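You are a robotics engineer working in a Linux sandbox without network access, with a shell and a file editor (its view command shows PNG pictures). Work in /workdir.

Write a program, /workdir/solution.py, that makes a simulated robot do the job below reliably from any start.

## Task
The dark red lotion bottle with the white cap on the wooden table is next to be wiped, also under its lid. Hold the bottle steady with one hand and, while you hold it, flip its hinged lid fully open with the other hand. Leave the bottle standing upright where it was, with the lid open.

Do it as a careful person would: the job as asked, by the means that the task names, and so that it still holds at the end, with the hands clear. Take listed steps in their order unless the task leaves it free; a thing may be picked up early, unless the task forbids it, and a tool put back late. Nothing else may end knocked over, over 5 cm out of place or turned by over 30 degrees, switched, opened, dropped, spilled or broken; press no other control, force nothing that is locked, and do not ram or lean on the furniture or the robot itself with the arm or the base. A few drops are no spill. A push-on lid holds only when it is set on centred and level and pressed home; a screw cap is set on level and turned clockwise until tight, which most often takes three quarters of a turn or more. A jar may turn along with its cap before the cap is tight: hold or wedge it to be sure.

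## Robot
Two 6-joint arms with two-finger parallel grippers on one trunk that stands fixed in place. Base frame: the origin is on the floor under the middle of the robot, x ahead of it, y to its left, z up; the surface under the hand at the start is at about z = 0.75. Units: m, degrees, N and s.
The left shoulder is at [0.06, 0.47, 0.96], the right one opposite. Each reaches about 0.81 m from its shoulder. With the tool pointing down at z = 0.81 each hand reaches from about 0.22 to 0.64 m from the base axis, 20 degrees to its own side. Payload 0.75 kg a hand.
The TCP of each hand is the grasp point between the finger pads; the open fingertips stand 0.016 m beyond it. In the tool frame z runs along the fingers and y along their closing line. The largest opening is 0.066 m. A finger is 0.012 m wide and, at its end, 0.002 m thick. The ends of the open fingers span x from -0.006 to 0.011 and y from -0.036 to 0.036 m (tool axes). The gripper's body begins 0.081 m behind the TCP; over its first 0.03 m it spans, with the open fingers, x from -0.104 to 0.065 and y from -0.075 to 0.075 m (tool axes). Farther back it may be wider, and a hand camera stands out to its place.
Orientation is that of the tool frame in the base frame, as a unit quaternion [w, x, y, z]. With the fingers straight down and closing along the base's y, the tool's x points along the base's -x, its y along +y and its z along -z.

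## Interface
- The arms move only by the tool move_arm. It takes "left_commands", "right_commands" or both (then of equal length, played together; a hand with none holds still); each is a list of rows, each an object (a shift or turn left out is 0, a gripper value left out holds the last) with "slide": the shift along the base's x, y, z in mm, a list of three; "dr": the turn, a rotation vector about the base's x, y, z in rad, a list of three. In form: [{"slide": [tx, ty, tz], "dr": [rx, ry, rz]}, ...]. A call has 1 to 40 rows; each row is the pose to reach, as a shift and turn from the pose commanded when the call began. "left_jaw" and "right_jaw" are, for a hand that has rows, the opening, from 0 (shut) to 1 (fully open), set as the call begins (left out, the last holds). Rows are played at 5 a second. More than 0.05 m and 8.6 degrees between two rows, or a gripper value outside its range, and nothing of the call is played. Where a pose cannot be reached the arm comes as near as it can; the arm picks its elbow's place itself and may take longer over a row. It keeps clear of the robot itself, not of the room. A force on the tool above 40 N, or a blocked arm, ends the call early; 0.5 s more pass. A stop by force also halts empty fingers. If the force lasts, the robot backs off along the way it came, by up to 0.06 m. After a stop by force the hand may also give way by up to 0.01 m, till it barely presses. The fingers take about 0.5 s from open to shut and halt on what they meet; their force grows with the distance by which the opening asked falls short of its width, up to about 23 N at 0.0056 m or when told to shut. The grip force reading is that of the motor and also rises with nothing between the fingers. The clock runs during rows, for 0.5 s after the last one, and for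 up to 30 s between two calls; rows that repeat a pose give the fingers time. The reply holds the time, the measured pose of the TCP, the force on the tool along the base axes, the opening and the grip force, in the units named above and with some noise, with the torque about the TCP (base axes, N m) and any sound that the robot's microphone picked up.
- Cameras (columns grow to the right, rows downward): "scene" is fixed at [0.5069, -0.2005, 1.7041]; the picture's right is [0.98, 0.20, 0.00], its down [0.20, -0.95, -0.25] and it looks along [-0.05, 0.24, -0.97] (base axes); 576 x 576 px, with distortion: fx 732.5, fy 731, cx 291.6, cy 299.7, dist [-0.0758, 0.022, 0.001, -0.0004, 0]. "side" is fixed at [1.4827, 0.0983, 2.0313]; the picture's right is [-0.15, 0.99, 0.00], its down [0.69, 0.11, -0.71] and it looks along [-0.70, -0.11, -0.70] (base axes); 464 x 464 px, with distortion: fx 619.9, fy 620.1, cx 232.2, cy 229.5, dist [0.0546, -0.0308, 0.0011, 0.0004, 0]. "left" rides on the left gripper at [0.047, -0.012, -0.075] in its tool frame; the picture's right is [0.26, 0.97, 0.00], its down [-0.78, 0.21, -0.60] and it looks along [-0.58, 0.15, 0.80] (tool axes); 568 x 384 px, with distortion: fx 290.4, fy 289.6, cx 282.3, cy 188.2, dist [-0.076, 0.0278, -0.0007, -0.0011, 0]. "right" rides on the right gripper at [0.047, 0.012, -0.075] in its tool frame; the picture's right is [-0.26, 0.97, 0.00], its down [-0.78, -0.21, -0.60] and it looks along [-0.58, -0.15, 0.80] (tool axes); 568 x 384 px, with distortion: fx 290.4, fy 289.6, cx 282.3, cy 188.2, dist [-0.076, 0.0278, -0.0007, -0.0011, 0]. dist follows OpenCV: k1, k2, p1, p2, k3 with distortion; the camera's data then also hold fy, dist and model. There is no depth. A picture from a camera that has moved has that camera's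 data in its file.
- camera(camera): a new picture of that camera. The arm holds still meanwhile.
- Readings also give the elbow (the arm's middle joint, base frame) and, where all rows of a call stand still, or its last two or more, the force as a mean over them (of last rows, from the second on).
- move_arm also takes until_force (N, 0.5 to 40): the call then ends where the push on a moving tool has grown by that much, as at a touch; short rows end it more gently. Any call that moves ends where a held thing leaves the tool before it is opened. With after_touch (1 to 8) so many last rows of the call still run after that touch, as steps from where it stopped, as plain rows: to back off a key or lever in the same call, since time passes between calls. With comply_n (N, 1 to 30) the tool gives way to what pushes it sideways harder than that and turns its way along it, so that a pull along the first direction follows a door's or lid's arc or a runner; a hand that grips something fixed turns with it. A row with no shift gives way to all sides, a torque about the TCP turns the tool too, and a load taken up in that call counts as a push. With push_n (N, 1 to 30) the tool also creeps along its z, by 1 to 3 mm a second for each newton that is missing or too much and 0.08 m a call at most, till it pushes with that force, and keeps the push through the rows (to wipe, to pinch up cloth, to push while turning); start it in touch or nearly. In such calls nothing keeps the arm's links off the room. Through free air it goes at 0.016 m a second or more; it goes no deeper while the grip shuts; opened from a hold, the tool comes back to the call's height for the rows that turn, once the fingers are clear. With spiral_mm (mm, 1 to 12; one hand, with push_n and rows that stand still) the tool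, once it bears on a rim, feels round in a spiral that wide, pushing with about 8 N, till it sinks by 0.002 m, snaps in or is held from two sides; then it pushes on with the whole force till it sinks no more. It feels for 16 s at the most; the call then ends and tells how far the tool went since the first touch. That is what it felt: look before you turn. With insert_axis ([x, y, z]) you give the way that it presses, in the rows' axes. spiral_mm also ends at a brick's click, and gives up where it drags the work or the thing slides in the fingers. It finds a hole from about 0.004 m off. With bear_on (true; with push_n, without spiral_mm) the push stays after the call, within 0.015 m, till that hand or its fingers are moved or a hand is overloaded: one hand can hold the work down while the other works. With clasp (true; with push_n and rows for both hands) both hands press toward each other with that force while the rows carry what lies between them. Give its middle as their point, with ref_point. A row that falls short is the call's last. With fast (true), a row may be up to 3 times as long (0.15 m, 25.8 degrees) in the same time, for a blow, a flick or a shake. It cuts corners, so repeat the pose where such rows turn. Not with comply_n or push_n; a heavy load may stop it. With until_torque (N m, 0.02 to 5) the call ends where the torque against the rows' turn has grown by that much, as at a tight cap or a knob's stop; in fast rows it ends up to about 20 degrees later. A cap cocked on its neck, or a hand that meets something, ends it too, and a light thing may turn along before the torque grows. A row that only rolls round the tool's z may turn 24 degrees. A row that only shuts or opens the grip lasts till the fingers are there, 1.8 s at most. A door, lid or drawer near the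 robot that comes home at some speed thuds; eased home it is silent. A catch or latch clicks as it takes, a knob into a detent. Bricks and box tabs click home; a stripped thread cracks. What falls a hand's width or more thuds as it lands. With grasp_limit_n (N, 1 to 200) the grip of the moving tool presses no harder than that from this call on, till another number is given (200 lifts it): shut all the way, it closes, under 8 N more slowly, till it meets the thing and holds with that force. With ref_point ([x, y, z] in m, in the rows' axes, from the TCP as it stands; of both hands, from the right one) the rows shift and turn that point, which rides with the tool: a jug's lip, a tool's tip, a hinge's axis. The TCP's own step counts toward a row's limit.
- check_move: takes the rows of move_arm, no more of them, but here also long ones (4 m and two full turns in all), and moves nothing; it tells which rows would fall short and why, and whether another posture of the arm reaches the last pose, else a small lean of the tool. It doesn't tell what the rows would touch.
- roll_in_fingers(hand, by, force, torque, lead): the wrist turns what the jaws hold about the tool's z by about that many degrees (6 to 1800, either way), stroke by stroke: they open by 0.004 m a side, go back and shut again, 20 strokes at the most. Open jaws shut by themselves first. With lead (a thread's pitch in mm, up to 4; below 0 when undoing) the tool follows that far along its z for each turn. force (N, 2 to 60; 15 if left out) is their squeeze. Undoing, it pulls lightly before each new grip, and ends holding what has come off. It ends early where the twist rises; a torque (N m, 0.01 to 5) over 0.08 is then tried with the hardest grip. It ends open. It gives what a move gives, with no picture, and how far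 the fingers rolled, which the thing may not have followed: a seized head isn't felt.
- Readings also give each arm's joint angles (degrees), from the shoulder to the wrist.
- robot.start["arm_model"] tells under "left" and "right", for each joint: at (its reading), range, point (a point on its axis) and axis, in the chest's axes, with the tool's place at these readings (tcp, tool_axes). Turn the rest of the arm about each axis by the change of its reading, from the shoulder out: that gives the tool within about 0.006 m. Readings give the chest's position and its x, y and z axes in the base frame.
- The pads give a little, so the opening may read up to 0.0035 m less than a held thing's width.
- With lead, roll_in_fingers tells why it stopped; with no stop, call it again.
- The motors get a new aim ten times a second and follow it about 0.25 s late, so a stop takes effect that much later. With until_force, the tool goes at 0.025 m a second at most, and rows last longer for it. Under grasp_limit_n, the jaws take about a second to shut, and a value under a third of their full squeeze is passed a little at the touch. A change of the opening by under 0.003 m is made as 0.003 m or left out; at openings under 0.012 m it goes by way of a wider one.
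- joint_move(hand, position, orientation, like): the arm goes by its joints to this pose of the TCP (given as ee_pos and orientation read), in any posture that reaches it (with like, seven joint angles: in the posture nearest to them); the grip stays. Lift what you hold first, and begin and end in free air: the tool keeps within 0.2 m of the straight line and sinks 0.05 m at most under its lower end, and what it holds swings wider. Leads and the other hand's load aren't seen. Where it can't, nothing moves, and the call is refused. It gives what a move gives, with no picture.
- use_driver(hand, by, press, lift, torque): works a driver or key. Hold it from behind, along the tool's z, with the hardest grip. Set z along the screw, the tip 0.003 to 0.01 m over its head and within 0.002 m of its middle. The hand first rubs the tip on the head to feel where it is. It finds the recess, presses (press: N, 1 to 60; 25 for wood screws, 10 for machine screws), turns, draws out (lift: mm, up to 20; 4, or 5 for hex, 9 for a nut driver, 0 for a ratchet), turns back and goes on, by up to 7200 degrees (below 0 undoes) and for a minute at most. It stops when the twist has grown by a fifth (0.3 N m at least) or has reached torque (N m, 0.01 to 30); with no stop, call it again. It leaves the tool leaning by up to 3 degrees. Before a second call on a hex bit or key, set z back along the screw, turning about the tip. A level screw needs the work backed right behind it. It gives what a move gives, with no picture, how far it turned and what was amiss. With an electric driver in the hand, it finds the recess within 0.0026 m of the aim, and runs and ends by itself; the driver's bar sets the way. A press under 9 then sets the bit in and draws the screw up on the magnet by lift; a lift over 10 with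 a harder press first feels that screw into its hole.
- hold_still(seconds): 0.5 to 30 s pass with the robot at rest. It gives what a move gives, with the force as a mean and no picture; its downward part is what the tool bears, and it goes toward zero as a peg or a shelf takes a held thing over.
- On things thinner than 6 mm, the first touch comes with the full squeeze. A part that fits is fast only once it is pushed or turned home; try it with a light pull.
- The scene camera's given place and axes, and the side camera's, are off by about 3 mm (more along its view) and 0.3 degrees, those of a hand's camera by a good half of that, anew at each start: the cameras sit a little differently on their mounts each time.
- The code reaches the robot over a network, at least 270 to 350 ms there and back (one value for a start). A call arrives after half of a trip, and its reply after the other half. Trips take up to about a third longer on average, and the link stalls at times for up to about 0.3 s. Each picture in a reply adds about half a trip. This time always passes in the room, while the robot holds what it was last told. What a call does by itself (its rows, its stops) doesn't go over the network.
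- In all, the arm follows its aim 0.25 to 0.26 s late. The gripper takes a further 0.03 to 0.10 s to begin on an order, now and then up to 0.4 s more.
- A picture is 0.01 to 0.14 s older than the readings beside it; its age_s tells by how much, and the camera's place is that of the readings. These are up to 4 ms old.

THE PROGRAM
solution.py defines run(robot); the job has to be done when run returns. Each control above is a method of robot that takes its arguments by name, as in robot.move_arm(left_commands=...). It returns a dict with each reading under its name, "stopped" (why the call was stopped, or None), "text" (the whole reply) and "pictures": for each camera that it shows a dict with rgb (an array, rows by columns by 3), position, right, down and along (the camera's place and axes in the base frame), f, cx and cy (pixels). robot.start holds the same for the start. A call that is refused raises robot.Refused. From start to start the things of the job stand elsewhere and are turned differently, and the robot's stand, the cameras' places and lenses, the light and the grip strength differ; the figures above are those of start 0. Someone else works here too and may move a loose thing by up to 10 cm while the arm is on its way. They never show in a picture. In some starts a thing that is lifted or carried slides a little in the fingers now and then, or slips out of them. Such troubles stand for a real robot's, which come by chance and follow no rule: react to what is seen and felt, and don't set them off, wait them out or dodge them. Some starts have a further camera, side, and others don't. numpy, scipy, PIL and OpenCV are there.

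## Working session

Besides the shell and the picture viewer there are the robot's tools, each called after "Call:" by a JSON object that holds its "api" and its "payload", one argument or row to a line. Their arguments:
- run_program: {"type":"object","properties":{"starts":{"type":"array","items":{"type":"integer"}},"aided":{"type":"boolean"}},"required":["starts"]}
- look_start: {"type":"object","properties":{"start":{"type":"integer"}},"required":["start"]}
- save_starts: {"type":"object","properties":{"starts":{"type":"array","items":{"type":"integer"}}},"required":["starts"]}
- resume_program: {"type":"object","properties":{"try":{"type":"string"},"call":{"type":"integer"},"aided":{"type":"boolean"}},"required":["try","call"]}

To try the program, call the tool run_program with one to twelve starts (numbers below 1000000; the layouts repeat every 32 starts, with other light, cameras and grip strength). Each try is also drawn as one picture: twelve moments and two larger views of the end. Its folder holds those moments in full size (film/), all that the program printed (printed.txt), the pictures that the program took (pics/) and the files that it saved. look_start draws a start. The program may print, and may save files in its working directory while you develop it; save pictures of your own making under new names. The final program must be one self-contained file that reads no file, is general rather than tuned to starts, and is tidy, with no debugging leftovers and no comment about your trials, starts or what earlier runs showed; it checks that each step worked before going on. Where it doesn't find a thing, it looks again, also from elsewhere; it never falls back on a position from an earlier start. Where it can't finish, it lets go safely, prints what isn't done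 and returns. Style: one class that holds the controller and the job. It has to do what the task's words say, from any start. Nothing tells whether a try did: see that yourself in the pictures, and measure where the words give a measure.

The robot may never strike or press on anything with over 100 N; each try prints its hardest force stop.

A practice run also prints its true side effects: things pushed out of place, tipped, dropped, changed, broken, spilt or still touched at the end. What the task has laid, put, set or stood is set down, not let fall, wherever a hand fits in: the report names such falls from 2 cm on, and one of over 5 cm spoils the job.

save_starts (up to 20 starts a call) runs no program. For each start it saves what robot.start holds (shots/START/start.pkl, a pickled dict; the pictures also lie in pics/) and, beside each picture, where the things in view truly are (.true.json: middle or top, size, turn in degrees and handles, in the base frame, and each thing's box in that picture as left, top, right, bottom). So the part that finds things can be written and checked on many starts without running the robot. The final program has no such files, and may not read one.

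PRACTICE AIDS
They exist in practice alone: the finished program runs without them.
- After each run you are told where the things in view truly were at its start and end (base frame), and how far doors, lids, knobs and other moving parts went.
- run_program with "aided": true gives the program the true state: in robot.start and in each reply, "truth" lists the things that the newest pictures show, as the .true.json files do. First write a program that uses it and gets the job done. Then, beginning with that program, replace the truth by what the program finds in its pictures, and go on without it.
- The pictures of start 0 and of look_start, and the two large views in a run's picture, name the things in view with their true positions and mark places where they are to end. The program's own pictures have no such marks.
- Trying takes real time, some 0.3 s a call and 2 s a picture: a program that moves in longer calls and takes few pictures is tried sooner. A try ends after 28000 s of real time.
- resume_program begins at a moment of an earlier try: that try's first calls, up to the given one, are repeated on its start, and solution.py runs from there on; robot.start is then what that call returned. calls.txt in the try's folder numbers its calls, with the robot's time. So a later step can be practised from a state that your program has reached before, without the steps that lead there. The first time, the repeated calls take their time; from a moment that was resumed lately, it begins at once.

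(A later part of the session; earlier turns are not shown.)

```bash
cd /workdir; python3 -c "
import json,pickle,glob
for s in range(40):
    d=pickle.load(open(f'shots/{s}/start.pkl','rb'))
    th={}
    seen=[]
    for c in d['pictures']:
        t=json.load(open(f'shots/{s}/pics/000_{c}.true.json'))['things']
        if t: seen.append(c)
        for x in t: th[x['name']]=x
    print(s,list(d['pictures']),seen, d['pictures']['scene']['position'],d['left_ee_pos'],d['right_ee_pos'], d['chest position'], d['left_width'])
    for n,x in th.items(): print('    ',{k:v for k,v in x.items() if k not in ('box','moves','now','tilt')})
"
```

```text
0 ['scene', 'right', 'left', 'side'] ['scene', 'right', 'left', 'side'] [ 0.5069 -0.2005  1.7041] [0.2867, 0.0469, 1.0842] [0.2813, -0.2154, 1.1427] [-0.0, 0.0002, 0.9598] 0.0661
     {'name': 'dark red bottle', 'centre': [0.612, -0.094, 0.83], 'size': [0.06, 0.039, 0.16], 'yaw': 109.0, 'foot_top_z': [0.75, 0.91]}
     {'name': "dark red bottle's flip lid", 'centre': [0.612, -0.094, 0.912], 'handles': [[0.625, -0.09, 0.909]], 'axis': [0.33, -0.95, 0.0], 'pivot': [0.601, -0.098, 0.907], 'shut_open': [0.0, 150.0]}
1 ['scene', 'right', 'left', 'side'] ['scene', 'right', 'left', 'side'] [0.309  0.09   1.6615] [0.3142, 0.1636, 1.0705] [0.3407, -0.0962, 1.036] [-0.0001, 0.0001, 0.9599] 0.066
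     {'name': 'dark red bottle', 'centre': [0.491, 0.064, 0.83], 'size': [0.06, 0.039, 0.16], 'yaw': 13.0, 'foot_top_z': [0.75, 0.91]}
     {'name': "dark red bottle's flip lid", 'centre': [0.491, 0.064, 0.912], 'handles': [[0.494, 0.051, 0.909]], 'axis': [-0.98, -0.22, 0.0], 'pivot': [0.488, 0.076, 0.907], 'shut_open': [0.0, 150.0]}
2 ['scene', 'right', 'left', 'side'] ['scene', 'right', 'left', 'side'] [ 0.6202 -0.0307  1.6167] [0.3071, 0.1773, 1.1153] [0.3425, -0.089, 1.0365] [0.0001, -0.0, 0.9601] 0.066
     {'name': 'dark red bottle', 'centre': [0.495, 0.068, 0.83], 'size': [0.06, 0.039, 0.16], 'yaw': 122.0, 'foot_top_z': [0.75, 0.91]}
     {'name': "dark red bottle's flip lid", 'centre': [0.495, 0.068, 0.912], 'handles': [[0.506, 0.075, 0.909]], 'axis': [0.53, -0.85, 0.0], 'pivot': [0.485, 0.062, 0.907], 'shut_open': [0.0, 150.0]}
3 ['scene', 'right', 'left', 'side'] ['scene', 'right', 'left', 'side'] [ 0.4682 -0.08    1.6588] [0.2753, 0.0911, 1.0816] [0.3868, -0.2516, 1.0378] [0.0001, -0.0001, 0.96] 0.0661
     {'name': 'dark red bottle', 'centre': [0.476, -0.046, 0.83], 'size': [0.06, 0.039, 0.16], 'yaw': 15.0, 'foot_top_z': [0.75, 0.91]}
     {'name': "dark red bottle's flip lid", 'centre': [0.476, -0.046, 0.912], 'handles': [[0.479, -0.059, 0.909]], 'axis': [-0.97, -0.26, 0.0], 'pivot': [0.473, -0.034, 0.907], 'shut_open': [0.0, 150.0]}
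     {'name': 'small trash bin', 'centre': [0.58, -0.5, 0.831], 'size': [0.15, 0.15, 0.161], 'yaw': -60.0, 'foot_top_z': [0.75, 0.911]}
4 ['scene', 'right', 'left', 'side'] ['scene', 'right', 'left', 'side'] [ 0.7198 -0.0968  1.6153] [0.3488, 0.0642, 1.0356] [0.3038, -0.1821, 1.0972] [-0.0002, -0.0001, 0.9597] 0.066
     {'name': 'dark red bottle', 'centre': [0.563, -0.085, 0.83], 'size': [0.06, 0.039, 0.16], 'yaw': -45.0, 'foot_top_z': [0.75, 0.91]}
     {'name': "dark red bottle's flip lid", 'centre': [0.563, -0.085, 0.912], 'handles': [[0.554, -0.094, 0.909]], 'axis': [-0.71, 0.71, 0.0], 'pivot': [0.571, -0.077, 0.907], 'shut_open': [0.0, 150.0]}
     {'name': 'dark green bottle', 'centre': [0.673, 0.141, 0.77], 'size': [0.06, 0.039, 0.16], 'yaw': 166.0, 'foot_top_z': [0.75, 0.79]}
5 ['scene', 'right', 'left', 'side'] ['scene', 'right', 'left', 'side'] [0.6208 0.1083 1.6388] [0.3339, 0.2514, 1.0382] [0.3471, -0.0706, 1.036] [0.0, -0.0, 0.96] 0.0659
     {'name': 'dark red bottle', 'centre': [0.522, 0.131, 0.83], 'size': [0.06, 0.039, 0.16], 'yaw': -4.0, 'foot_top_z': [0.75, 0.91]}
     {'name': "dark red bottle's flip lid", 'centre': [0.522, 0.131, 0.912], 'handles': [[0.521, 0.118, 0.909]], 'axis': [-1.0, 0.07, 0.0], 'pivot': [0.523, 0.143, 0.907], 'shut_open': [0.0, 150.0]}
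     {'name': 'dark green bottle', 'centre': [0.673, 0.191, 0.77], 'size': [0.06, 0.039, 0.16], 'yaw': 166.0, 'foot_top_z': [0.75, 0.79]}
6 ['scene', 'right', 'left', 'side'] ['scene', 'right', 'left', 'side'] [0.5637 0.2166 1.618 ] [0.2955, 0.1959, 1.0955] [0.2786, -0.082, 1.076] [0.0, -0.0001, 0.9601] 0.0659
     {'name': 'dark red bottle', 'centre': [0.467, 0.087, 0.83], 'size': [0.06, 0.039, 0.16], 'yaw': -13.0, 'foot_top_z': [0.75, 0.91]}
     {'name': "dark red bottle's flip lid", 'centre': [0.467, 0.087, 0.912], 'handles': [[0.464, 0.074, 0.909]], 'axis': [-0.97, 0.22, 0.0], 'pivot': [0.47, 0.099, 0.907], 'shut_open': [0.0, 150.0]}
7 ['scene', 'right', 'left', 'side'] ['scene', 'right', 'left', 'side'] [0.5192 0.0074 1.6921] [0.3473, 0.07, 1.0365] [0.2627, -0.123, 1.1037] [-0.0001, 0.0002, 0.96] 0.066
     {'name': 'dark red bottle', 'centre': [0.615, -0.072, 0.83], 'size': [0.06, 0.039, 0.16], 'yaw': 162.0, 'foot_top_z': [0.75, 0.91]}
     {'name': "dark red bottle's flip lid", 'centre': [0.615, -0.072, 0.912], 'handles': [[0.619, -0.059, 0.909]], 'axis': [0.95, -0.32, 0.0], 'pivot': [0.611, -0.083, 0.907], 'shut_open': [0.0, 150.0]}
8 ['scene', 'right', 'left', 'side'] ['scene', 'right', 'left', 'side'] [0.5959 0.0899 1.6447] [0.3235, 0.1443, 1.0369] [0.3354, -0.1122, 1.0364] [0.0001, 0.0, 0.9601] 0.0659
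     {'name': 'dark red bottle', 'centre': [0.569, 0.035, 0.83], 'size': [0.06, 0.039, 0.16], 'yaw': 151.0, 'foot_top_z': [0.75, 0.91]}
     {'name': "dark red bottle's flip lid", 'centre': [0.569, 0.035, 0.912], 'handles': [[0.576, 0.047, 0.909]], 'axis': [0.87, -0.49, 0.0], 'pivot': [0.563, 0.025, 0.907], 'shut_open': [0.0, 150.0]}
     {'name': 'dark green bottle', 'centre': [0.623, 0.191, 0.77], 'size': [0.06, 0.039, 0.16], 'yaw': 166.0, 'foot_top_z': [0.75, 0.79]}
     {'name': "dark green bottle's flip lid", 'centre': [0.644, 0.271, 0.77], 'handles': [[0.643, 0.268, 0.757]], 'axis': [0.97, -0.25, 0.0], 'pivot': [0.642, 0.266, 0.782], 'shut_open': [0.0, 150.0]}
9 ['scene', 'right', 'left', 'side'] ['scene', 'right', 'left', 'side'] [ 0.5314 -0.0688  1.6732] [0.3252, 0.1403, 1.0366] [0.2729, -0.0983, 1.0958] [0.0, -0.0002, 0.9598] 0.066
     {'name': 'dark red bottle', 'centre': [0.55, -0.018, 0.83], 'size': [0.06, 0.039, 0.16], 'yaw': -109.0, 'foot_top_z': [0.75, 0.91]}
     {'name': "dark red bottle's flip lid", 'centre': [0.55, -0.018, 0.912], 'handles': [[0.537, -0.014, 0.909]], 'axis': [0.32, 0.95, 0.0], 'pivot': [0.561, -0.022, 0.907], 'shut_open': [0.0, 150.0]}
     {'name': 'dark green bottle', 'centre': [0.623, 0.141, 0.77], 'size': [0.06, 0.039, 0.16], 'yaw': 166.0, 'foot_top_z': [0.75, 0.79]}
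     {'name': "dark green bottle's flip lid", 'centre': [0.644, 0.221, 0.77], 'handles': [[0.643, 0.218, 0.757]], 'axis': [0.97, -0.25, 0.0], 'pivot': [0.642, 0.216, 0.782], 'shut_open': [0.0, 150.0]}
10 ['scene', 'right', 'left', 'side'] ['scene', 'right', 'left', 'side'] [0.2783 0.0722 1.6721] [0.336, 0.2486, 1.1048] [0.352, -0.04, 1.0352] [0.0001, -0.0, 0.9601] 0.0659
     {'name': 'dark red bottle', 'centre': [0.482, 0.112, 0.83], 'size': [0.06, 0.039, 0.16], 'yaw': -79.0, 'foot_top_z': [0.75, 0.91]}
     {'name': "dark red bottle's flip lid", 'centre': [0.482, 0.112, 0.912], 'handles': [[0.469, 0.109, 0.909]], 'axis': [-0.19, 0.98, 0.0], 'pivot': [0.494, 0.114, 0.907], 'shut_open': [0.0, 150.0]}
     {'name': 'dark green bottle', 'centre': [0.623, 0.141, 0.77], 'size': [0.06, 0.039, 0.16], 'yaw': 166.0, 'foot_top_z': [0.75, 0.79]}
11 ['scene', 'right', 'left', 'side'] ['scene', 'right', 'left', 'side'] [ 0.4723 -0.1282  1.6474] [0.3333, 0.1202, 1.0363] [0.3202, -0.151, 1.0377] [0.0, -0.0, 0.96] 0.066
     {'name': 'dark red bottle', 'centre': [0.488, 0.011, 0.83], 'size': [0.06, 0.039, 0.16], 'yaw': 146.0, 'foot_top_z': [0.75, 0.91]}
     {'name': "dark red bottle's flip lid", 'centre': [0.488, 0.011, 0.912], 'handles': [[0.496, 0.022, 0.909]], 'axis': [0.83, -0.56, 0.0], 'pivot': [0.481, 0.001, 0.907], 'shut_open': [0.0, 150.0]}
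     {'name': 'dark green bottle', 'centre': [0.623, 0.141, 0.77], 'size': [0.06, 0.039, 0.16], 'yaw': 166.0, 'foot_top_z': [0.75, 0.79]}
     {'name': "dark green bottle's flip lid", 'centre': [0.644, 0.221, 0.77], 'handles': [[0.643, 0.218, 0.757]], 'axis': [0.97, -0.25, 0.0], 'pivot': [0.642, 0.216, 0.782], 'shut_open': [0.0, 150.0]}
     {'name': 'lilac bottle', 'centre': [0.691, 0.125, 0.767], 'size': [0.06, 0.035, 0.146], 'yaw': -14.0, 'foot_top_z': [0.749, 0.785]}
12 ['scene', 'right', 'left', 'side'] ['scene', 'right', 'left', 'side'] [0.2155 0.106  1.6432] [0.3686, 0.1976, 1.0372] [0.3434, -0.0856, 1.0366] [-0.0, -0.0001, 0.9602] 0.066
     {'name': 'dark red bottle', 'centre': [0.542, 0.086, 0.83], 'size': [0.06, 0.039, 0.16], 'yaw': -109.0, 'foot_top_z': [0.75, 0.91]}
     {'name': "dark red bottle's flip lid", 'centre': [0.542, 0.086, 0.912], 'handles': [[0.529, 0.09, 0.909]], 'axis': [0.33, 0.94, 0.0], 'pivot': [0.553, 0.082, 0.907], 'shut_open': [0.0, 150.0]}
     {'name': 'dark green bottle', 'centre': [0.673, 0.191, 0.77], 'size': [0.06, 0.039, 0.16], 'yaw': 166.0, 'foot_top_z': [0.75, 0.79]}
     {'name': "dark green bottle's flip lid", 'centre': [0.694, 0.271, 0.77], 'handles': [[0.693, 0.268, 0.757]], 'axis': [0.97, -0.25, 0.0], 'pivot': [0.692, 0.266, 0.782], 'shut_open': [0.0, 150.0]}
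13 ['scene', 'right', 'left', 'side'] ['scene', 'right', 'left', 'side'] [ 0.5515 -0.2144  1.634 ] [0.3345, 0.1168, 1.0373] [0.3656, -0.2033, 1.0378] [0.0001, -0.0001, 0.9599] 0.0659
     {'name': 'dark red bottle', 'centre': [0.515, -0.031, 0.83], 'size': [0.06, 0.039, 0.16], 'yaw': -38.0, 'foot_top_z': [0.75, 0.91]}
     {'name': "dark red bottle's flip lid", 'centre': [0.515, -0.031, 0.912], 'handles': [[0.507, -0.041, 0.909]], 'axis': [-0.78, 0.62, 0.0], 'pivot': [0.522, -0.022, 0.907], 'shut_open': [0.0, 150.0]}
     {'name': 'dark green bottle', 'centre': [0.673, 0.141, 0.77], 'size': [0.06, 0.039, 0.16], 'yaw': 166.0, 'foot_top_z': [0.75, 0.79]}
14 ['scene', 'right', 'left', 'side'] ['scene', 'right', 'left', 'side'] [ 0.5165 -0.071   1.6558] [0.3287, 0.1324, 1.0366] [0.368, -0.1989, 1.037] [0.0001, -0.0, 0.96] 0.0659
     {'name': 'dark red bottle', 'centre': [0.525, -0.04, 0.83], 'size': [0.06, 0.039, 0.16], 'yaw': 56.0, 'foot_top_z': [0.75, 0.91]}
     {'name': "dark red bottle's flip lid", 'centre': [0.525, -0.04, 0.912], 'handles': [[0.536, -0.048, 0.909]], 'axis': [-0.56, -0.83, 0.0], 'pivot': [0.515, -0.033, 0.907], 'shut_open': [0.0, 150.0]}
     {'name': 'dark green bottle', 'centre': [0.623, 0.141, 0.77], 'size': [0.06, 0.039, 0.16], 'yaw': 166.0, 'foot_top_z': [0.75, 0.79]}
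     {'name': "dark green bottle's flip lid", 'centre': [0.644, 0.221, 0.77], 'handles': [[0.643, 0.218, 0.757]], 'axis': [0.97, -0.25, 0.0], 'pivot': [0.642, 0.216, 0.782], 'shut_open': [0.0, 150.0]}
     {'name': 'small trash bin', 'centre': [0.58, -0.5, 0.831], 'size': [0.15, 0.15, 0.161], 'yaw': -60.0, 'foot_top_z': [0.75, 0.911]}
15 ['scene', 'right', 'left', 'side'] ['scene', 'right', 'left', 'side'] [0.5298 0.0863 1.6922] [0.322, 0.1491, 1.0379] [0.2612, -0.127, 1.1073] [0.0001, 0.0001, 0.9601] 0.0659
     {'name': 'dark red bottle', 'centre': [0.571, -0.008, 0.83], 'size': [0.06, 0.039, 0.16], 'yaw': -134.0, 'foot_top_z': [0.75, 0.91]}
     {'name': "dark red bottle's flip lid", 'centre': [0.571, -0.008, 0.912], 'handles': [[0.561, 0.001, 0.909]], 'axis': [0.7, 0.72, 0.0], 'pivot': [0.58, -0.016, 0.907], 'shut_open': [0.0, 150.0]}
     {'name': 'dark green bottle', 'centre': [0.673, 0.141, 0.77], 'size': [0.06, 0.039, 0.16], 'yaw': 166.0, 'foot_top_z': [0.75, 0.79]}
16 ['scene', 'right', 'left', 'side'] ['scene', 'right', 'left', 'side'] [ 0.592  -0.0879  1.6374] [0.2721, 0.102, 1.0935] [0.2777, -0.0837, 1.0601] [0.0, -0.0, 0.9603] 0.0659
     {'name': 'dark red bottle', 'centre': [0.541, 0.015, 0.83], 'size': [0.06, 0.039, 0.16], 'yaw': 29.0, 'foot_top_z': [0.75, 0.91]}
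     {'name': "dark red bottle's flip lid", 'centre': [0.541, 0.015, 0.912], 'handles': [[0.548, 0.003, 0.909]], 'axis': [-0.87, -0.49, 0.0], 'pivot': [0.535, 0.025, 0.907], 'shut_open': [0.0, 150.0]}
17 ['scene', 'right', 'left', 'side'] ['scene', 'right', 'left', 'side'] [ 0.4801 -0.1062  1.6295] [0.2956, 0.1957, 1.0998] [0.2819, -0.0689, 1.0669] [0.0, 0.0, 0.9599] 0.066
     {'name': 'dark red bottle', 'centre': [0.464, 0.093, 0.83], 'size': [0.06, 0.039, 0.16], 'yaw': 28.0, 'foot_top_z': [0.75, 0.91]}
     {'name': "dark red bottle's flip lid", 'centre': [0.464, 0.093, 0.912], 'handles': [[0.47, 0.081, 0.909]], 'axis': [-0.88, -0.48, 0.0], 'pivot': [0.458, 0.104, 0.907], 'shut_open': [0.0, 150.0]}
18 ['scene', 'right', 'left', 'side'] ['scene', 'right', 'left', 'side'] [ 0.1506 -0.0476  1.618 ] [0.319, 0.1551, 1.0376] [0.3149, -0.1619, 1.038] [0.0001, 0.0, 0.96] 0.0659
     {'name': 'dark red bottle', 'centre': [0.507, -0.001, 0.83], 'size': [0.06, 0.039, 0.16], 'yaw': 128.0, 'foot_top_z': [0.75, 0.91]}
     {'name': "dark red bottle's flip lid", 'centre': [0.507, -0.001, 0.912], 'handles': [[0.518, 0.007, 0.909]], 'axis': [0.62, -0.79, 0.0], 'pivot': [0.498, -0.008, 0.907], 'shut_open': [0.0, 150.0]}
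     {'name': 'dark green bottle', 'centre': [0.623, 0.141, 0.77], 'size': [0.06, 0.039, 0.16], 'yaw': 166.0, 'foot_top_z': [0.75, 0.79]}
     {'name': "dark green bottle's flip lid", 'centre': [0.644, 0.221, 0.77], 'handles': [[0.643, 0.218, 0.757]], 'axis': [0.97, -0.25, 0.0], 'pivot': [0.642, 0.216, 0.782], 'shut_open': [0.0, 150.0]}
19 ['scene', 'right', 'left', 'side'] ['scene', 'right', 'left', 'side'] [ 0.4603 -0.142   1.6549] [0.2735, 0.0985, 1.0946] [0.3283, -0.1321, 1.0372] [0.0, -0.0, 0.96] 0.066
     {'name': 'dark red bottle', 'centre': [0.537, -0.009, 0.83], 'size': [0.06, 0.039, 0.16], 'yaw': 66.0, 'foot_top_z': [0.75, 0.91]}
     {'name': "dark red bottle's flip lid", 'centre': [0.537, -0.009, 0.912], 'handles': [[0.549, -0.014, 0.909]], 'axis': [-0.41, -0.91, 0.0], 'pivot': [0.526, -0.004, 0.907], 'shut_open': [0.0, 150.0]}
20 ['scene', 'right', 'left', 'side'] ['scene', 'right', 'left', 'side'] [ 0.5888 -0.0045  1.6427] [0.3296, 0.1302, 1.0369] [0.2693, -0.1075, 1.0863] [0.0002, -0.0001, 0.9599] 0.0659
     {'name': 'dark red bottle', 'centre': [0.525, -0.031, 0.83], 'size': [0.06, 0.039, 0.16], 'yaw': 14.0, 'foot_top_z': [0.75, 0.91]}
     {'name': "dark red bottle's flip lid", 'centre': [0.525, -0.031, 0.912], 'handles': [[0.528, -0.044, 0.909]], 'axis': [-0.97, -0.25, 0.0], 'pivot': [0.522, -0.019, 0.907], 'shut_open': [0.0, 150.0]}
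     {'name': 'dark green bottle', 'centre': [0.673, 0.141, 0.77], 'size': [0.06, 0.039, 0.16], 'yaw': 166.0, 'foot_top_z': [0.75, 0.79]}
21 ['scene', 'right', 'left', 'side'] ['scene', 'right', 'left', 'side'] [0.6217 0.0954 1.6273] [0.2997, 0.1898, 1.0908] [0.2841, -0.0586, 1.0896] [-0.0, 0.0, 0.9599] 0.066
     {'name': 'dark red bottle', 'centre': [0.507, 0.074, 0.83], 'size': [0.06, 0.039, 0.16], 'yaw': -11.0, 'foot_top_z': [0.75, 0.91]}
     {'name': "dark red bottle's flip lid", 'centre': [0.507, 0.074, 0.912], 'handles': [[0.504, 0.061, 0.909]], 'axis': [-0.98, 0.19, 0.0], 'pivot': [0.509, 0.086, 0.907], 'shut_open': [0.0, 150.0]}
22 ['scene', 'right', 'left', 'side'] ['scene', 'right', 'left', 'side'] [0.5907 0.0043 1.6449] [0.3679, 0.1992, 1.037] [0.2711, -0.1033, 1.0738] [0.0001, 0.0, 0.9601] 0.0661
     {'name': 'dark red bottle', 'centre': [0.518, 0.045, 0.83], 'size': [0.06, 0.039, 0.16], 'yaw': 45.0, 'foot_top_z': [0.75, 0.91]}
     {'name': "dark red bottle's flip lid", 'centre': [0.518, 0.045, 0.912], 'handles': [[0.527, 0.036, 0.909]], 'axis': [-0.71, -0.71, 0.0], 'pivot': [0.51, 0.053, 0.907], 'shut_open': [0.0, 150.0]}
     {'name': 'dark green bottle', 'centre': [0.623, 0.141, 0.77], 'size': [0.06, 0.039, 0.16], 'yaw': 166.0, 'foot_top_z': [0.75, 0.79]}
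     {'name': "dark green bottle's flip lid", 'centre': [0.644, 0.221, 0.77], 'handles': [[0.643, 0.218, 0.757]], 'axis': [0.97, -0.25, 0.0], 'pivot': [0.642, 0.216, 0.782], 'shut_open': [0.0, 150.0]}
     {'name': 'lilac bottle', 'centre': [0.691, 0.125, 0.767], 'size': [0.06, 0.035, 0.146], 'yaw': -14.0, 'foot_top_z': [0.749, 0.785]}
     {'name': "lilac bottle's flip lid", 'centre': [0.71, 0.198, 0.767], 'handles': [[0.708, 0.194, 0.786]], 'axis': [-0.97, 0.25, -0.01], 'pivot': [0.709, 0.193, 0.749], 'shut_open': [0.0, 150.0]}
23 ['scene', 'right', 'left', 'side'] ['scene', 'right', 'left', 'side'] [ 0.5585 -0.0295  1.6561] [0.3229, 0.146, 1.0371] [0.3148, -0.1626, 1.0663] [-0.0001, 0.0, 0.96] 0.0659
     {'name': 'dark red bottle', 'centre': [0.545, 0.014, 0.83], 'size': [0.06, 0.039, 0.16], 'yaw': 80.0, 'foot_top_z': [0.75, 0.91]}
     {'name': "dark red bottle's flip lid", 'centre': [0.545, 0.014, 0.912], 'handles': [[0.558, 0.012, 0.909]], 'axis': [-0.17, -0.98, 0.0], 'pivot': [0.533, 0.016, 0.907], 'shut_open': [0.0, 150.0]}
     {'name': 'dark green bottle', 'centre': [0.673, 0.141, 0.77], 'size': [0.06, 0.039, 0.16], 'yaw': 166.0, 'foot_top_z': [0.75, 0.79]}
24 ['scene', 'right', 'left', 'side'] ['scene', 'right', 'left', 'side'] [ 0.497  -0.1842  1.6435] [0.3088, 0.1734, 1.1097] [0.3342, -0.1163, 1.0366] [0.0001, -0.0, 0.9599] 0.0659
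     {'name': 'dark red bottle', 'centre': [0.54, 0.055, 0.83], 'size': [0.06, 0.039, 0.16], 'yaw': -98.0, 'foot_top_z': [0.75, 0.91]}
     {'name': "dark red bottle's flip lid", 'centre': [0.54, 0.055, 0.912], 'handles': [[0.527, 0.057, 0.909]], 'axis': [0.14, 0.99, 0.0], 'pivot': [0.552, 0.053, 0.907], 'shut_open': [0.0, 150.0]}
25 ['scene', 'right', 'left', 'side'] ['scene', 'right', 'left', 'side'] [0.5727 0.051  1.669 ] [0.2834, 0.2121, 1.13] [0.3442, -0.0829, 1.0358] [-0.0001, 0.0, 0.9601] 0.0661
     {'name': 'dark red bottle', 'centre': [0.528, 0.085, 0.83], 'size': [0.06, 0.039, 0.16], 'yaw': 35.0, 'foot_top_z': [0.75, 0.91]}
     {'name': "dark red bottle's flip lid", 'centre': [0.528, 0.085, 0.912], 'handles': [[0.536, 0.074, 0.909]], 'axis': [-0.82, -0.57, 0.0], 'pivot': [0.521, 0.095, 0.907], 'shut_open': [0.0, 150.0]}
26 ['scene', 'right', 'left', 'side'] ['scene', 'right', 'left', 'side'] [ 0.4307 -0.0124  1.6692] [0.3526, 0.2254, 1.075] [0.2814, -0.0704, 1.059] [-0.0, -0.0001, 0.96] 0.066
     {'name': 'dark red bottle', 'centre': [0.463, 0.093, 0.83], 'size': [0.06, 0.039, 0.16], 'yaw': -84.0, 'foot_top_z': [0.75, 0.91]}
     {'name': "dark red bottle's flip lid", 'centre': [0.463, 0.093, 0.912], 'handles': [[0.45, 0.092, 0.909]], 'axis': [-0.1, 1.0, 0.0], 'pivot': [0.475, 0.094, 0.907], 'shut_open': [0.0, 150.0]}
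     {'name': 'dark green bottle', 'centre': [0.623, 0.141, 0.77], 'size': [0.06, 0.039, 0.16], 'yaw': 166.0, 'foot_top_z': [0.75, 0.79]}
     {'name': "dark green bottle's flip lid", 'centre': [0.644, 0.221, 0.77], 'handles': [[0.643, 0.218, 0.757]], 'axis': [0.97, -0.25, 0.0], 'pivot': [0.642, 0.216, 0.782], 'shut_open': [0.0, 150.0]}
27 ['scene', 'right', 'left', 'side'] ['scene', 'right', 'left', 'side'] [ 0.5025 -0.1868  1.6459] [0.2778, 0.0849, 1.0841] [0.3067, -0.1764, 1.0742] [0.0, 0.0001, 0.96] 0.066
     {'name': 'dark red bottle', 'centre': [0.526, -0.017, 0.83], 'size': [0.06, 0.039, 0.16], 'yaw': 145.0, 'foot_top_z': [0.75, 0.91]}
     {'name': "dark red bottle's flip lid", 'centre': [0.526, -0.017, 0.912], 'handles': [[0.534, -0.006, 0.909]], 'axis': [0.81, -0.58, 0.0], 'pivot': [0.519, -0.027, 0.907], 'shut_open': [0.0, 150.0]}
28 ['scene', 'right', 'left', 'side'] ['scene', 'right', 'left', 'side'] [ 0.6498 -0.0536  1.6295] [0.3084, 0.175, 1.0883] [0.2775, -0.0843, 1.0658] [-0.0002, 0.0, 0.9601] 0.066
     {'name': 'dark red bottle', 'centre': [0.547, 0.101, 0.83], 'size': [0.06, 0.039, 0.16], 'yaw': 28.0, 'foot_top_z': [0.75, 0.91]}
     {'name': "dark red bottle's flip lid", 'centre': [0.547, 0.101, 0.912], 'handles': [[0.553, 0.089, 0.909]], 'axis': [-0.88, -0.47, 0.0], 'pivot': [0.541, 0.112, 0.907], 'shut_open': [0.0, 150.0]}
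29 ['scene', 'right', 'left', 'side'] ['scene', 'right', 'left', 'side'] [ 0.5447 -0.0703  1.6475] [0.2838, 0.061, 1.076] [0.3087, -0.174, 1.0863] [0.0001, 0.0001, 0.9598] 0.066
     {'name': 'dark red bottle', 'centre': [0.492, -0.069, 0.83], 'size': [0.06, 0.039, 0.16], 'yaw': -168.0, 'foot_top_z': [0.75, 0.91]}
     {'name': "dark red bottle's flip lid", 'centre': [0.492, -0.069, 0.912], 'handles': [[0.489, -0.056, 0.909]], 'axis': [0.98, 0.2, 0.0], 'pivot': [0.494, -0.081, 0.907], 'shut_open': [0.0, 150.0]}
30 ['scene', 'right', 'left', 'side'] ['scene', 'right', 'left', 'side'] [0.6289 0.1407 1.6522] [0.3349, 0.1139, 1.0371] [0.3196, -0.1533, 1.065] [0.0002, -0.0, 0.9599] 0.066
     {'name': 'dark red bottle', 'centre': [0.615, -0.088, 0.83], 'size': [0.06, 0.039, 0.16], 'yaw': 97.0, 'foot_top_z': [0.75, 0.91]}
     {'name': "dark red bottle's flip lid", 'centre': [0.615, -0.088, 0.912], 'handles': [[0.628, -0.086, 0.909]], 'axis': [0.12, -0.99, 0.0], 'pivot': [0.603, -0.089, 0.907], 'shut_open': [0.0, 150.0]}
     {'name': 'dark green bottle', 'centre': [0.673, 0.141, 0.77], 'size': [0.06, 0.039, 0.16], 'yaw': 166.0, 'foot_top_z': [0.75, 0.79]}
31 ['scene', 'right', 'left', 'side'] ['scene', 'right', 'left', 'side'] [ 0.562  -0.3176  1.6206] [0.3489, 0.0622, 1.0358] [0.359, -0.2151, 1.0637] [-0.0001, 0.0, 0.9601] 0.0659
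     {'name': 'dark red bottle', 'centre': [0.61, -0.096, 0.83], 'size': [0.06, 0.039, 0.16], 'yaw': -177.0, 'foot_top_z': [0.75, 0.91]}
     {'name': "dark red bottle's flip lid", 'centre': [0.61, -0.096, 0.912], 'handles': [[0.609, -0.083, 0.909]], 'axis': [1.0, 0.05, 0.0], 'pivot': [0.611, -0.108, 0.907], 'shut_open': [0.0, 150.0]}
     {'name': 'dark green bottle', 'centre': [0.673, 0.141, 0.77], 'size': [0.06, 0.039, 0.16], 'yaw': 166.0, 'foot_top_z': [0.75, 0.79]}
32 ['scene', 'right', 'left', 'side'] ['scene', 'right', 'left', 'side'] [ 0.6296 -0.076   1.6686] [0.3476, 0.0686, 1.0359] [0.3795, -0.2753, 1.0753] [-0.0001, -0.0001, 0.96] 0.066
     {'name': 'dark red bottle', 'centre': [0.612, -0.094, 0.83], 'size': [0.06, 0.039, 0.16], 'yaw': 109.0, 'foot_top_z': [0.75, 0.91]}
     {'name': "dark red bottle's flip lid", 'centre': [0.612, -0.094, 0.912], 'handles': [[0.625, -0.09, 0.909]], 'axis': [0.33, -0.95, 0.0], 'pivot': [0.601, -0.098, 0.907], 'shut_open': [0.0, 150.0]}
33 ['scene', 'right', 'left', 'side'] ['scene', 'right', 'left', 'side'] [0.5424 0.141  1.6374] [0.3127, 0.1663, 1.0935] [0.286, -0.0499, 1.072] [-0.0001, 0.0001, 0.9598] 0.0659
     {'name': 'dark red bottle', 'centre': [0.491, 0.064, 0.83], 'size': [0.06, 0.039, 0.16], 'yaw': 13.0, 'foot_top_z': [0.75, 0.91]}
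     {'name': "dark red bottle's flip lid", 'centre': [0.491, 0.064, 0.912], 'handles': [[0.494, 0.051, 0.909]], 'axis': [-0.98, -0.22, 0.0], 'pivot': [0.488, 0.076, 0.907], 'shut_open': [0.0, 150.0]}
34 ['scene', 'right', 'left', 'side'] ['scene', 'right', 'left', 'side'] [0.4015 0.1783 1.6576] [0.3619, 0.21, 1.0378] [0.2848, -0.0558, 1.0988] [0.0001, 0.0, 0.9601] 0.0661
     {'name': 'dark red bottle', 'centre': [0.495, 0.068, 0.83], 'size': [0.06, 0.039, 0.16], 'yaw': 122.0, 'foot_top_z': [0.75, 0.91]}
     {'name': "dark red bottle's flip lid", 'centre': [0.495, 0.068, 0.912], 'handles': [[0.506, 0.075, 0.909]], 'axis': [0.53, -0.85, 0.0], 'pivot': [0.485, 0.062, 0.907], 'shut_open': [0.0, 150.0]}
     {'name': 'dark green bottle', 'centre': [0.673, 0.141, 0.77], 'size': [0.06, 0.039, 0.16], 'yaw': 166.0, 'foot_top_z': [0.75, 0.79]}
     {'name': "dark green bottle's flip lid", 'centre': [0.694, 0.221, 0.77], 'handles': [[0.693, 0.218, 0.757]], 'axis': [0.97, -0.25, 0.0], 'pivot': [0.692, 0.216, 0.782], 'shut_open': [0.0, 150.0]}
35 ['scene', 'right', 'left', 'side'] ['scene', 'right', 'left', 'side'] [ 0.5984 -0.0552  1.6197] [0.336, 0.1111, 1.0361] [0.3132, -0.1655, 1.0806] [-0.0001, 0.0001, 0.96] 0.0659
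     {'name': 'dark red bottle', 'centre': [0.476, -0.046, 0.83], 'size': [0.06, 0.039, 0.16], 'yaw': 15.0, 'foot_top_z': [0.75, 0.91]}
     {'name': "dark red bottle's flip lid", 'centre': [0.476, -0.046, 0.912], 'handles': [[0.479, -0.059, 0.909]], 'axis': [-0.97, -0.26, 0.0], 'pivot': [0.473, -0.034, 0.907], 'shut_open': [0.0, 150.0]}
     {'name': 'dark green bottle', 'centre': [0.623, 0.141, 0.77], 'size': [0.06, 0.039, 0.16], 'yaw': 166.0, 'foot_top_z': [0.75, 0.79]}
     {'name': "dark green bottle's flip lid", 'centre': [0.644, 0.221, 0.77], 'handles': [[0.643, 0.218, 0.757]], 'axis': [0.97, -0.25, 0.0], 'pivot': [0.642, 0.216, 0.782], 'shut_open': [0.0, 150.0]}
     {'name': 'lilac bottle', 'centre': [0.691, 0.125, 0.767], 'size': [0.06, 0.035, 0.146], 'yaw': -14.0, 'foot_top_z': [0.749, 0.785]}
36 ['scene', 'right', 'left', 'side'] ['scene', 'right', 'left', 'side'] [ 0.5776 -0.1518  1.6582] [0.349, 0.0623, 1.0358] [0.3429, -0.2394, 1.0797] [-0.0, -0.0001, 0.9599] 0.066
     {'name': 'dark red bottle', 'centre': [0.563, -0.085, 0.83], 'size': [0.06, 0.039, 0.16], 'yaw': -45.0, 'foot_top_z': [0.75, 0.91]}
     {'name': "dark red bottle's flip lid", 'centre': [0.563, -0.085, 0.912], 'handles': [[0.554, -0.094, 0.909]], 'axis': [-0.71, 0.71, 0.0], 'pivot': [0.571, -0.077, 0.907], 'shut_open': [0.0, 150.0]}
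     {'name': 'dark green bottle', 'centre': [0.673, 0.141, 0.77], 'size': [0.06, 0.039, 0.16], 'yaw': 166.0, 'foot_top_z': [0.75, 0.79]}
37 ['scene', 'right', 'left', 'side'] ['scene', 'right', 'left', 'side'] [0.5731 0.1694 1.6463] [0.3541, 0.2744, 1.0871] [0.3457, -0.078, 1.0361] [-0.0001, 0.0002, 0.9601] 0.066
     {'name': 'dark red bottle', 'centre': [0.522, 0.131, 0.83], 'size': [0.06, 0.039, 0.16], 'yaw': -4.0, 'foot_top_z': [0.75, 0.91]}
     {'name': "dark red bottle's flip lid", 'centre': [0.522, 0.131, 0.912], 'handles': [[0.521, 0.118, 0.909]], 'axis': [-1.0, 0.07, 0.0], 'pivot': [0.523, 0.143, 0.907], 'shut_open': [0.0, 150.0]}
38 ['scene', 'right', 'left', 'side'] ['scene', 'right', 'left', 'side'] [0.576  0.1075 1.6513] [0.4295, 0.3134, 1.0379] [0.2778, -0.0839, 1.0922] [0.0001, 0.0, 0.9602] 0.066
     {'name': 'dark red bottle', 'centre': [0.467, 0.087, 0.83], 'size': [0.06, 0.039, 0.16], 'yaw': -13.0, 'foot_top_z': [0.75, 0.91]}
     {'name': "dark red bottle's flip lid", 'centre': [0.467, 0.087, 0.912], 'handles': [[0.464, 0.074, 0.909]], 'axis': [-0.97, 0.22, 0.0], 'pivot': [0.47, 0.099, 0.907], 'shut_open': [0.0, 150.0]}
     {'name': "dark green bottle's flip lid", 'centre': [0.644, 0.221, 0.77], 'handles': [[0.643, 0.218, 0.757]], 'axis': [0.97, -0.25, 0.0], 'pivot': [0.642, 0.216, 0.782], 'shut_open': [0.0, 150.0]}
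     {'name': 'dark green bottle', 'centre': [0.623, 0.141, 0.77], 'size': [0.06, 0.039, 0.16], 'yaw': 166.0, 'foot_top_z': [0.75, 0.79]}
     {'name': "lilac bottle's flip lid", 'centre': [0.71, 0.198, 0.767], 'handles': [[0.708, 0.194, 0.786]], 'axis': [-0.97, 0.25, -0.01], 'pivot': [0.709, 0.193, 0.749], 'shut_open': [0.0, 150.0]}
     {'name': 'lilac bottle', 'centre': [0.691, 0.125, 0.767], 'size': [0.06, 0.035, 0.146], 'yaw': -14.0, 'foot_top_z': [0.749, 0.785]}
39 ['scene', 'right', 'left', 'side'] ['scene', 'right', 'left', 'side'] [ 0.4936 -0.2159  1.6923] [0.2789, 0.0805, 1.0999] [0.3571, -0.2174, 1.0378] [0.0002, -0.0001, 0.9601] 0.0661
     {'name': 'dark red bottle', 'centre': [0.615, -0.072, 0.83], 'size': [0.06, 0.039, 0.16], 'yaw': 162.0, 'foot_top_z': [0.75, 0.91]}
     {'name': "dark red bottle's flip lid", 'centre': [0.615, -0.072, 0.912], 'handles': [[0.619, -0.059, 0.909]], 'axis': [0.95, -0.32, 0.0], 'pivot': [0.611, -0.083, 0.907], 'shut_open': [0.0, 150.0]}
```

```bash
mkdir -p /workdir/dev /workdir/v; cd /workdir; cat > dev/montage.py <<'EOF'
import numpy as np, cv2, json, sys
def grid(ims, cols):
    h=max(i.shape[0] for i in ims); w=max(i.shape[1] for i in ims)
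    rows=(len(ims)+cols-1)//cols
    out=np.zeros((rows*h,cols*w,3),np.uint8)
    for k,i in enumerate(ims):
        r,c=divmod(k,cols); out[r*h:r*h+i.shape[0],c*w:c*w+i.shape[1]]=i
    return out
def label(im,t):
    im=im.copy(); cv2.putText(im,str(t),(3,14),cv2.FONT_HERSHEY_SIMPLEX,0.5,(0,0,0),3); cv2.putText(im,str(t),(3,14),cv2.FONT_HERSHEY_SIMPLEX,0.5,(255,255,255),1); return im
EOF
cat > dev/m1.py <<'EOF'
import sys; sys.path.insert(0,'dev')
from montage import *
ims=[label(cv2.resize(cv2.imread(f'shots/{s}/pics/000_scene.png'),(384,384),interpolation=cv2.INTER_AREA),s) for s in range(16)]
cv2.imwrite('v/a.png',grid(ims,4))
ims=[]
for s in range(32):
    im=cv2.imread(f'shots/{s}/pics/000_scene.png')
    t=[x for x in json.load(open(f'shots/{s}/pics/000_scene.true.json'))['things'] if x['name']=='dark red bottle'][0]
    b=t['box']; cx,cy=(b[0]+b[2])//2,(b[1]+b[3])//2
    im=cv2.copyMakeBorder(im,50,50,50,50,0)
    ims.append(label(cv2.resize(im[cy+10:cy+90,cx+10:cx+90],(200,200),interpolation=cv2.INTER_CUBIC),f"{s} {t['yaw']}"))
cv2.imwrite('v/b.png',grid(ims,8))
EOF
python3 dev/m1.py
```

```text
(no output)
```

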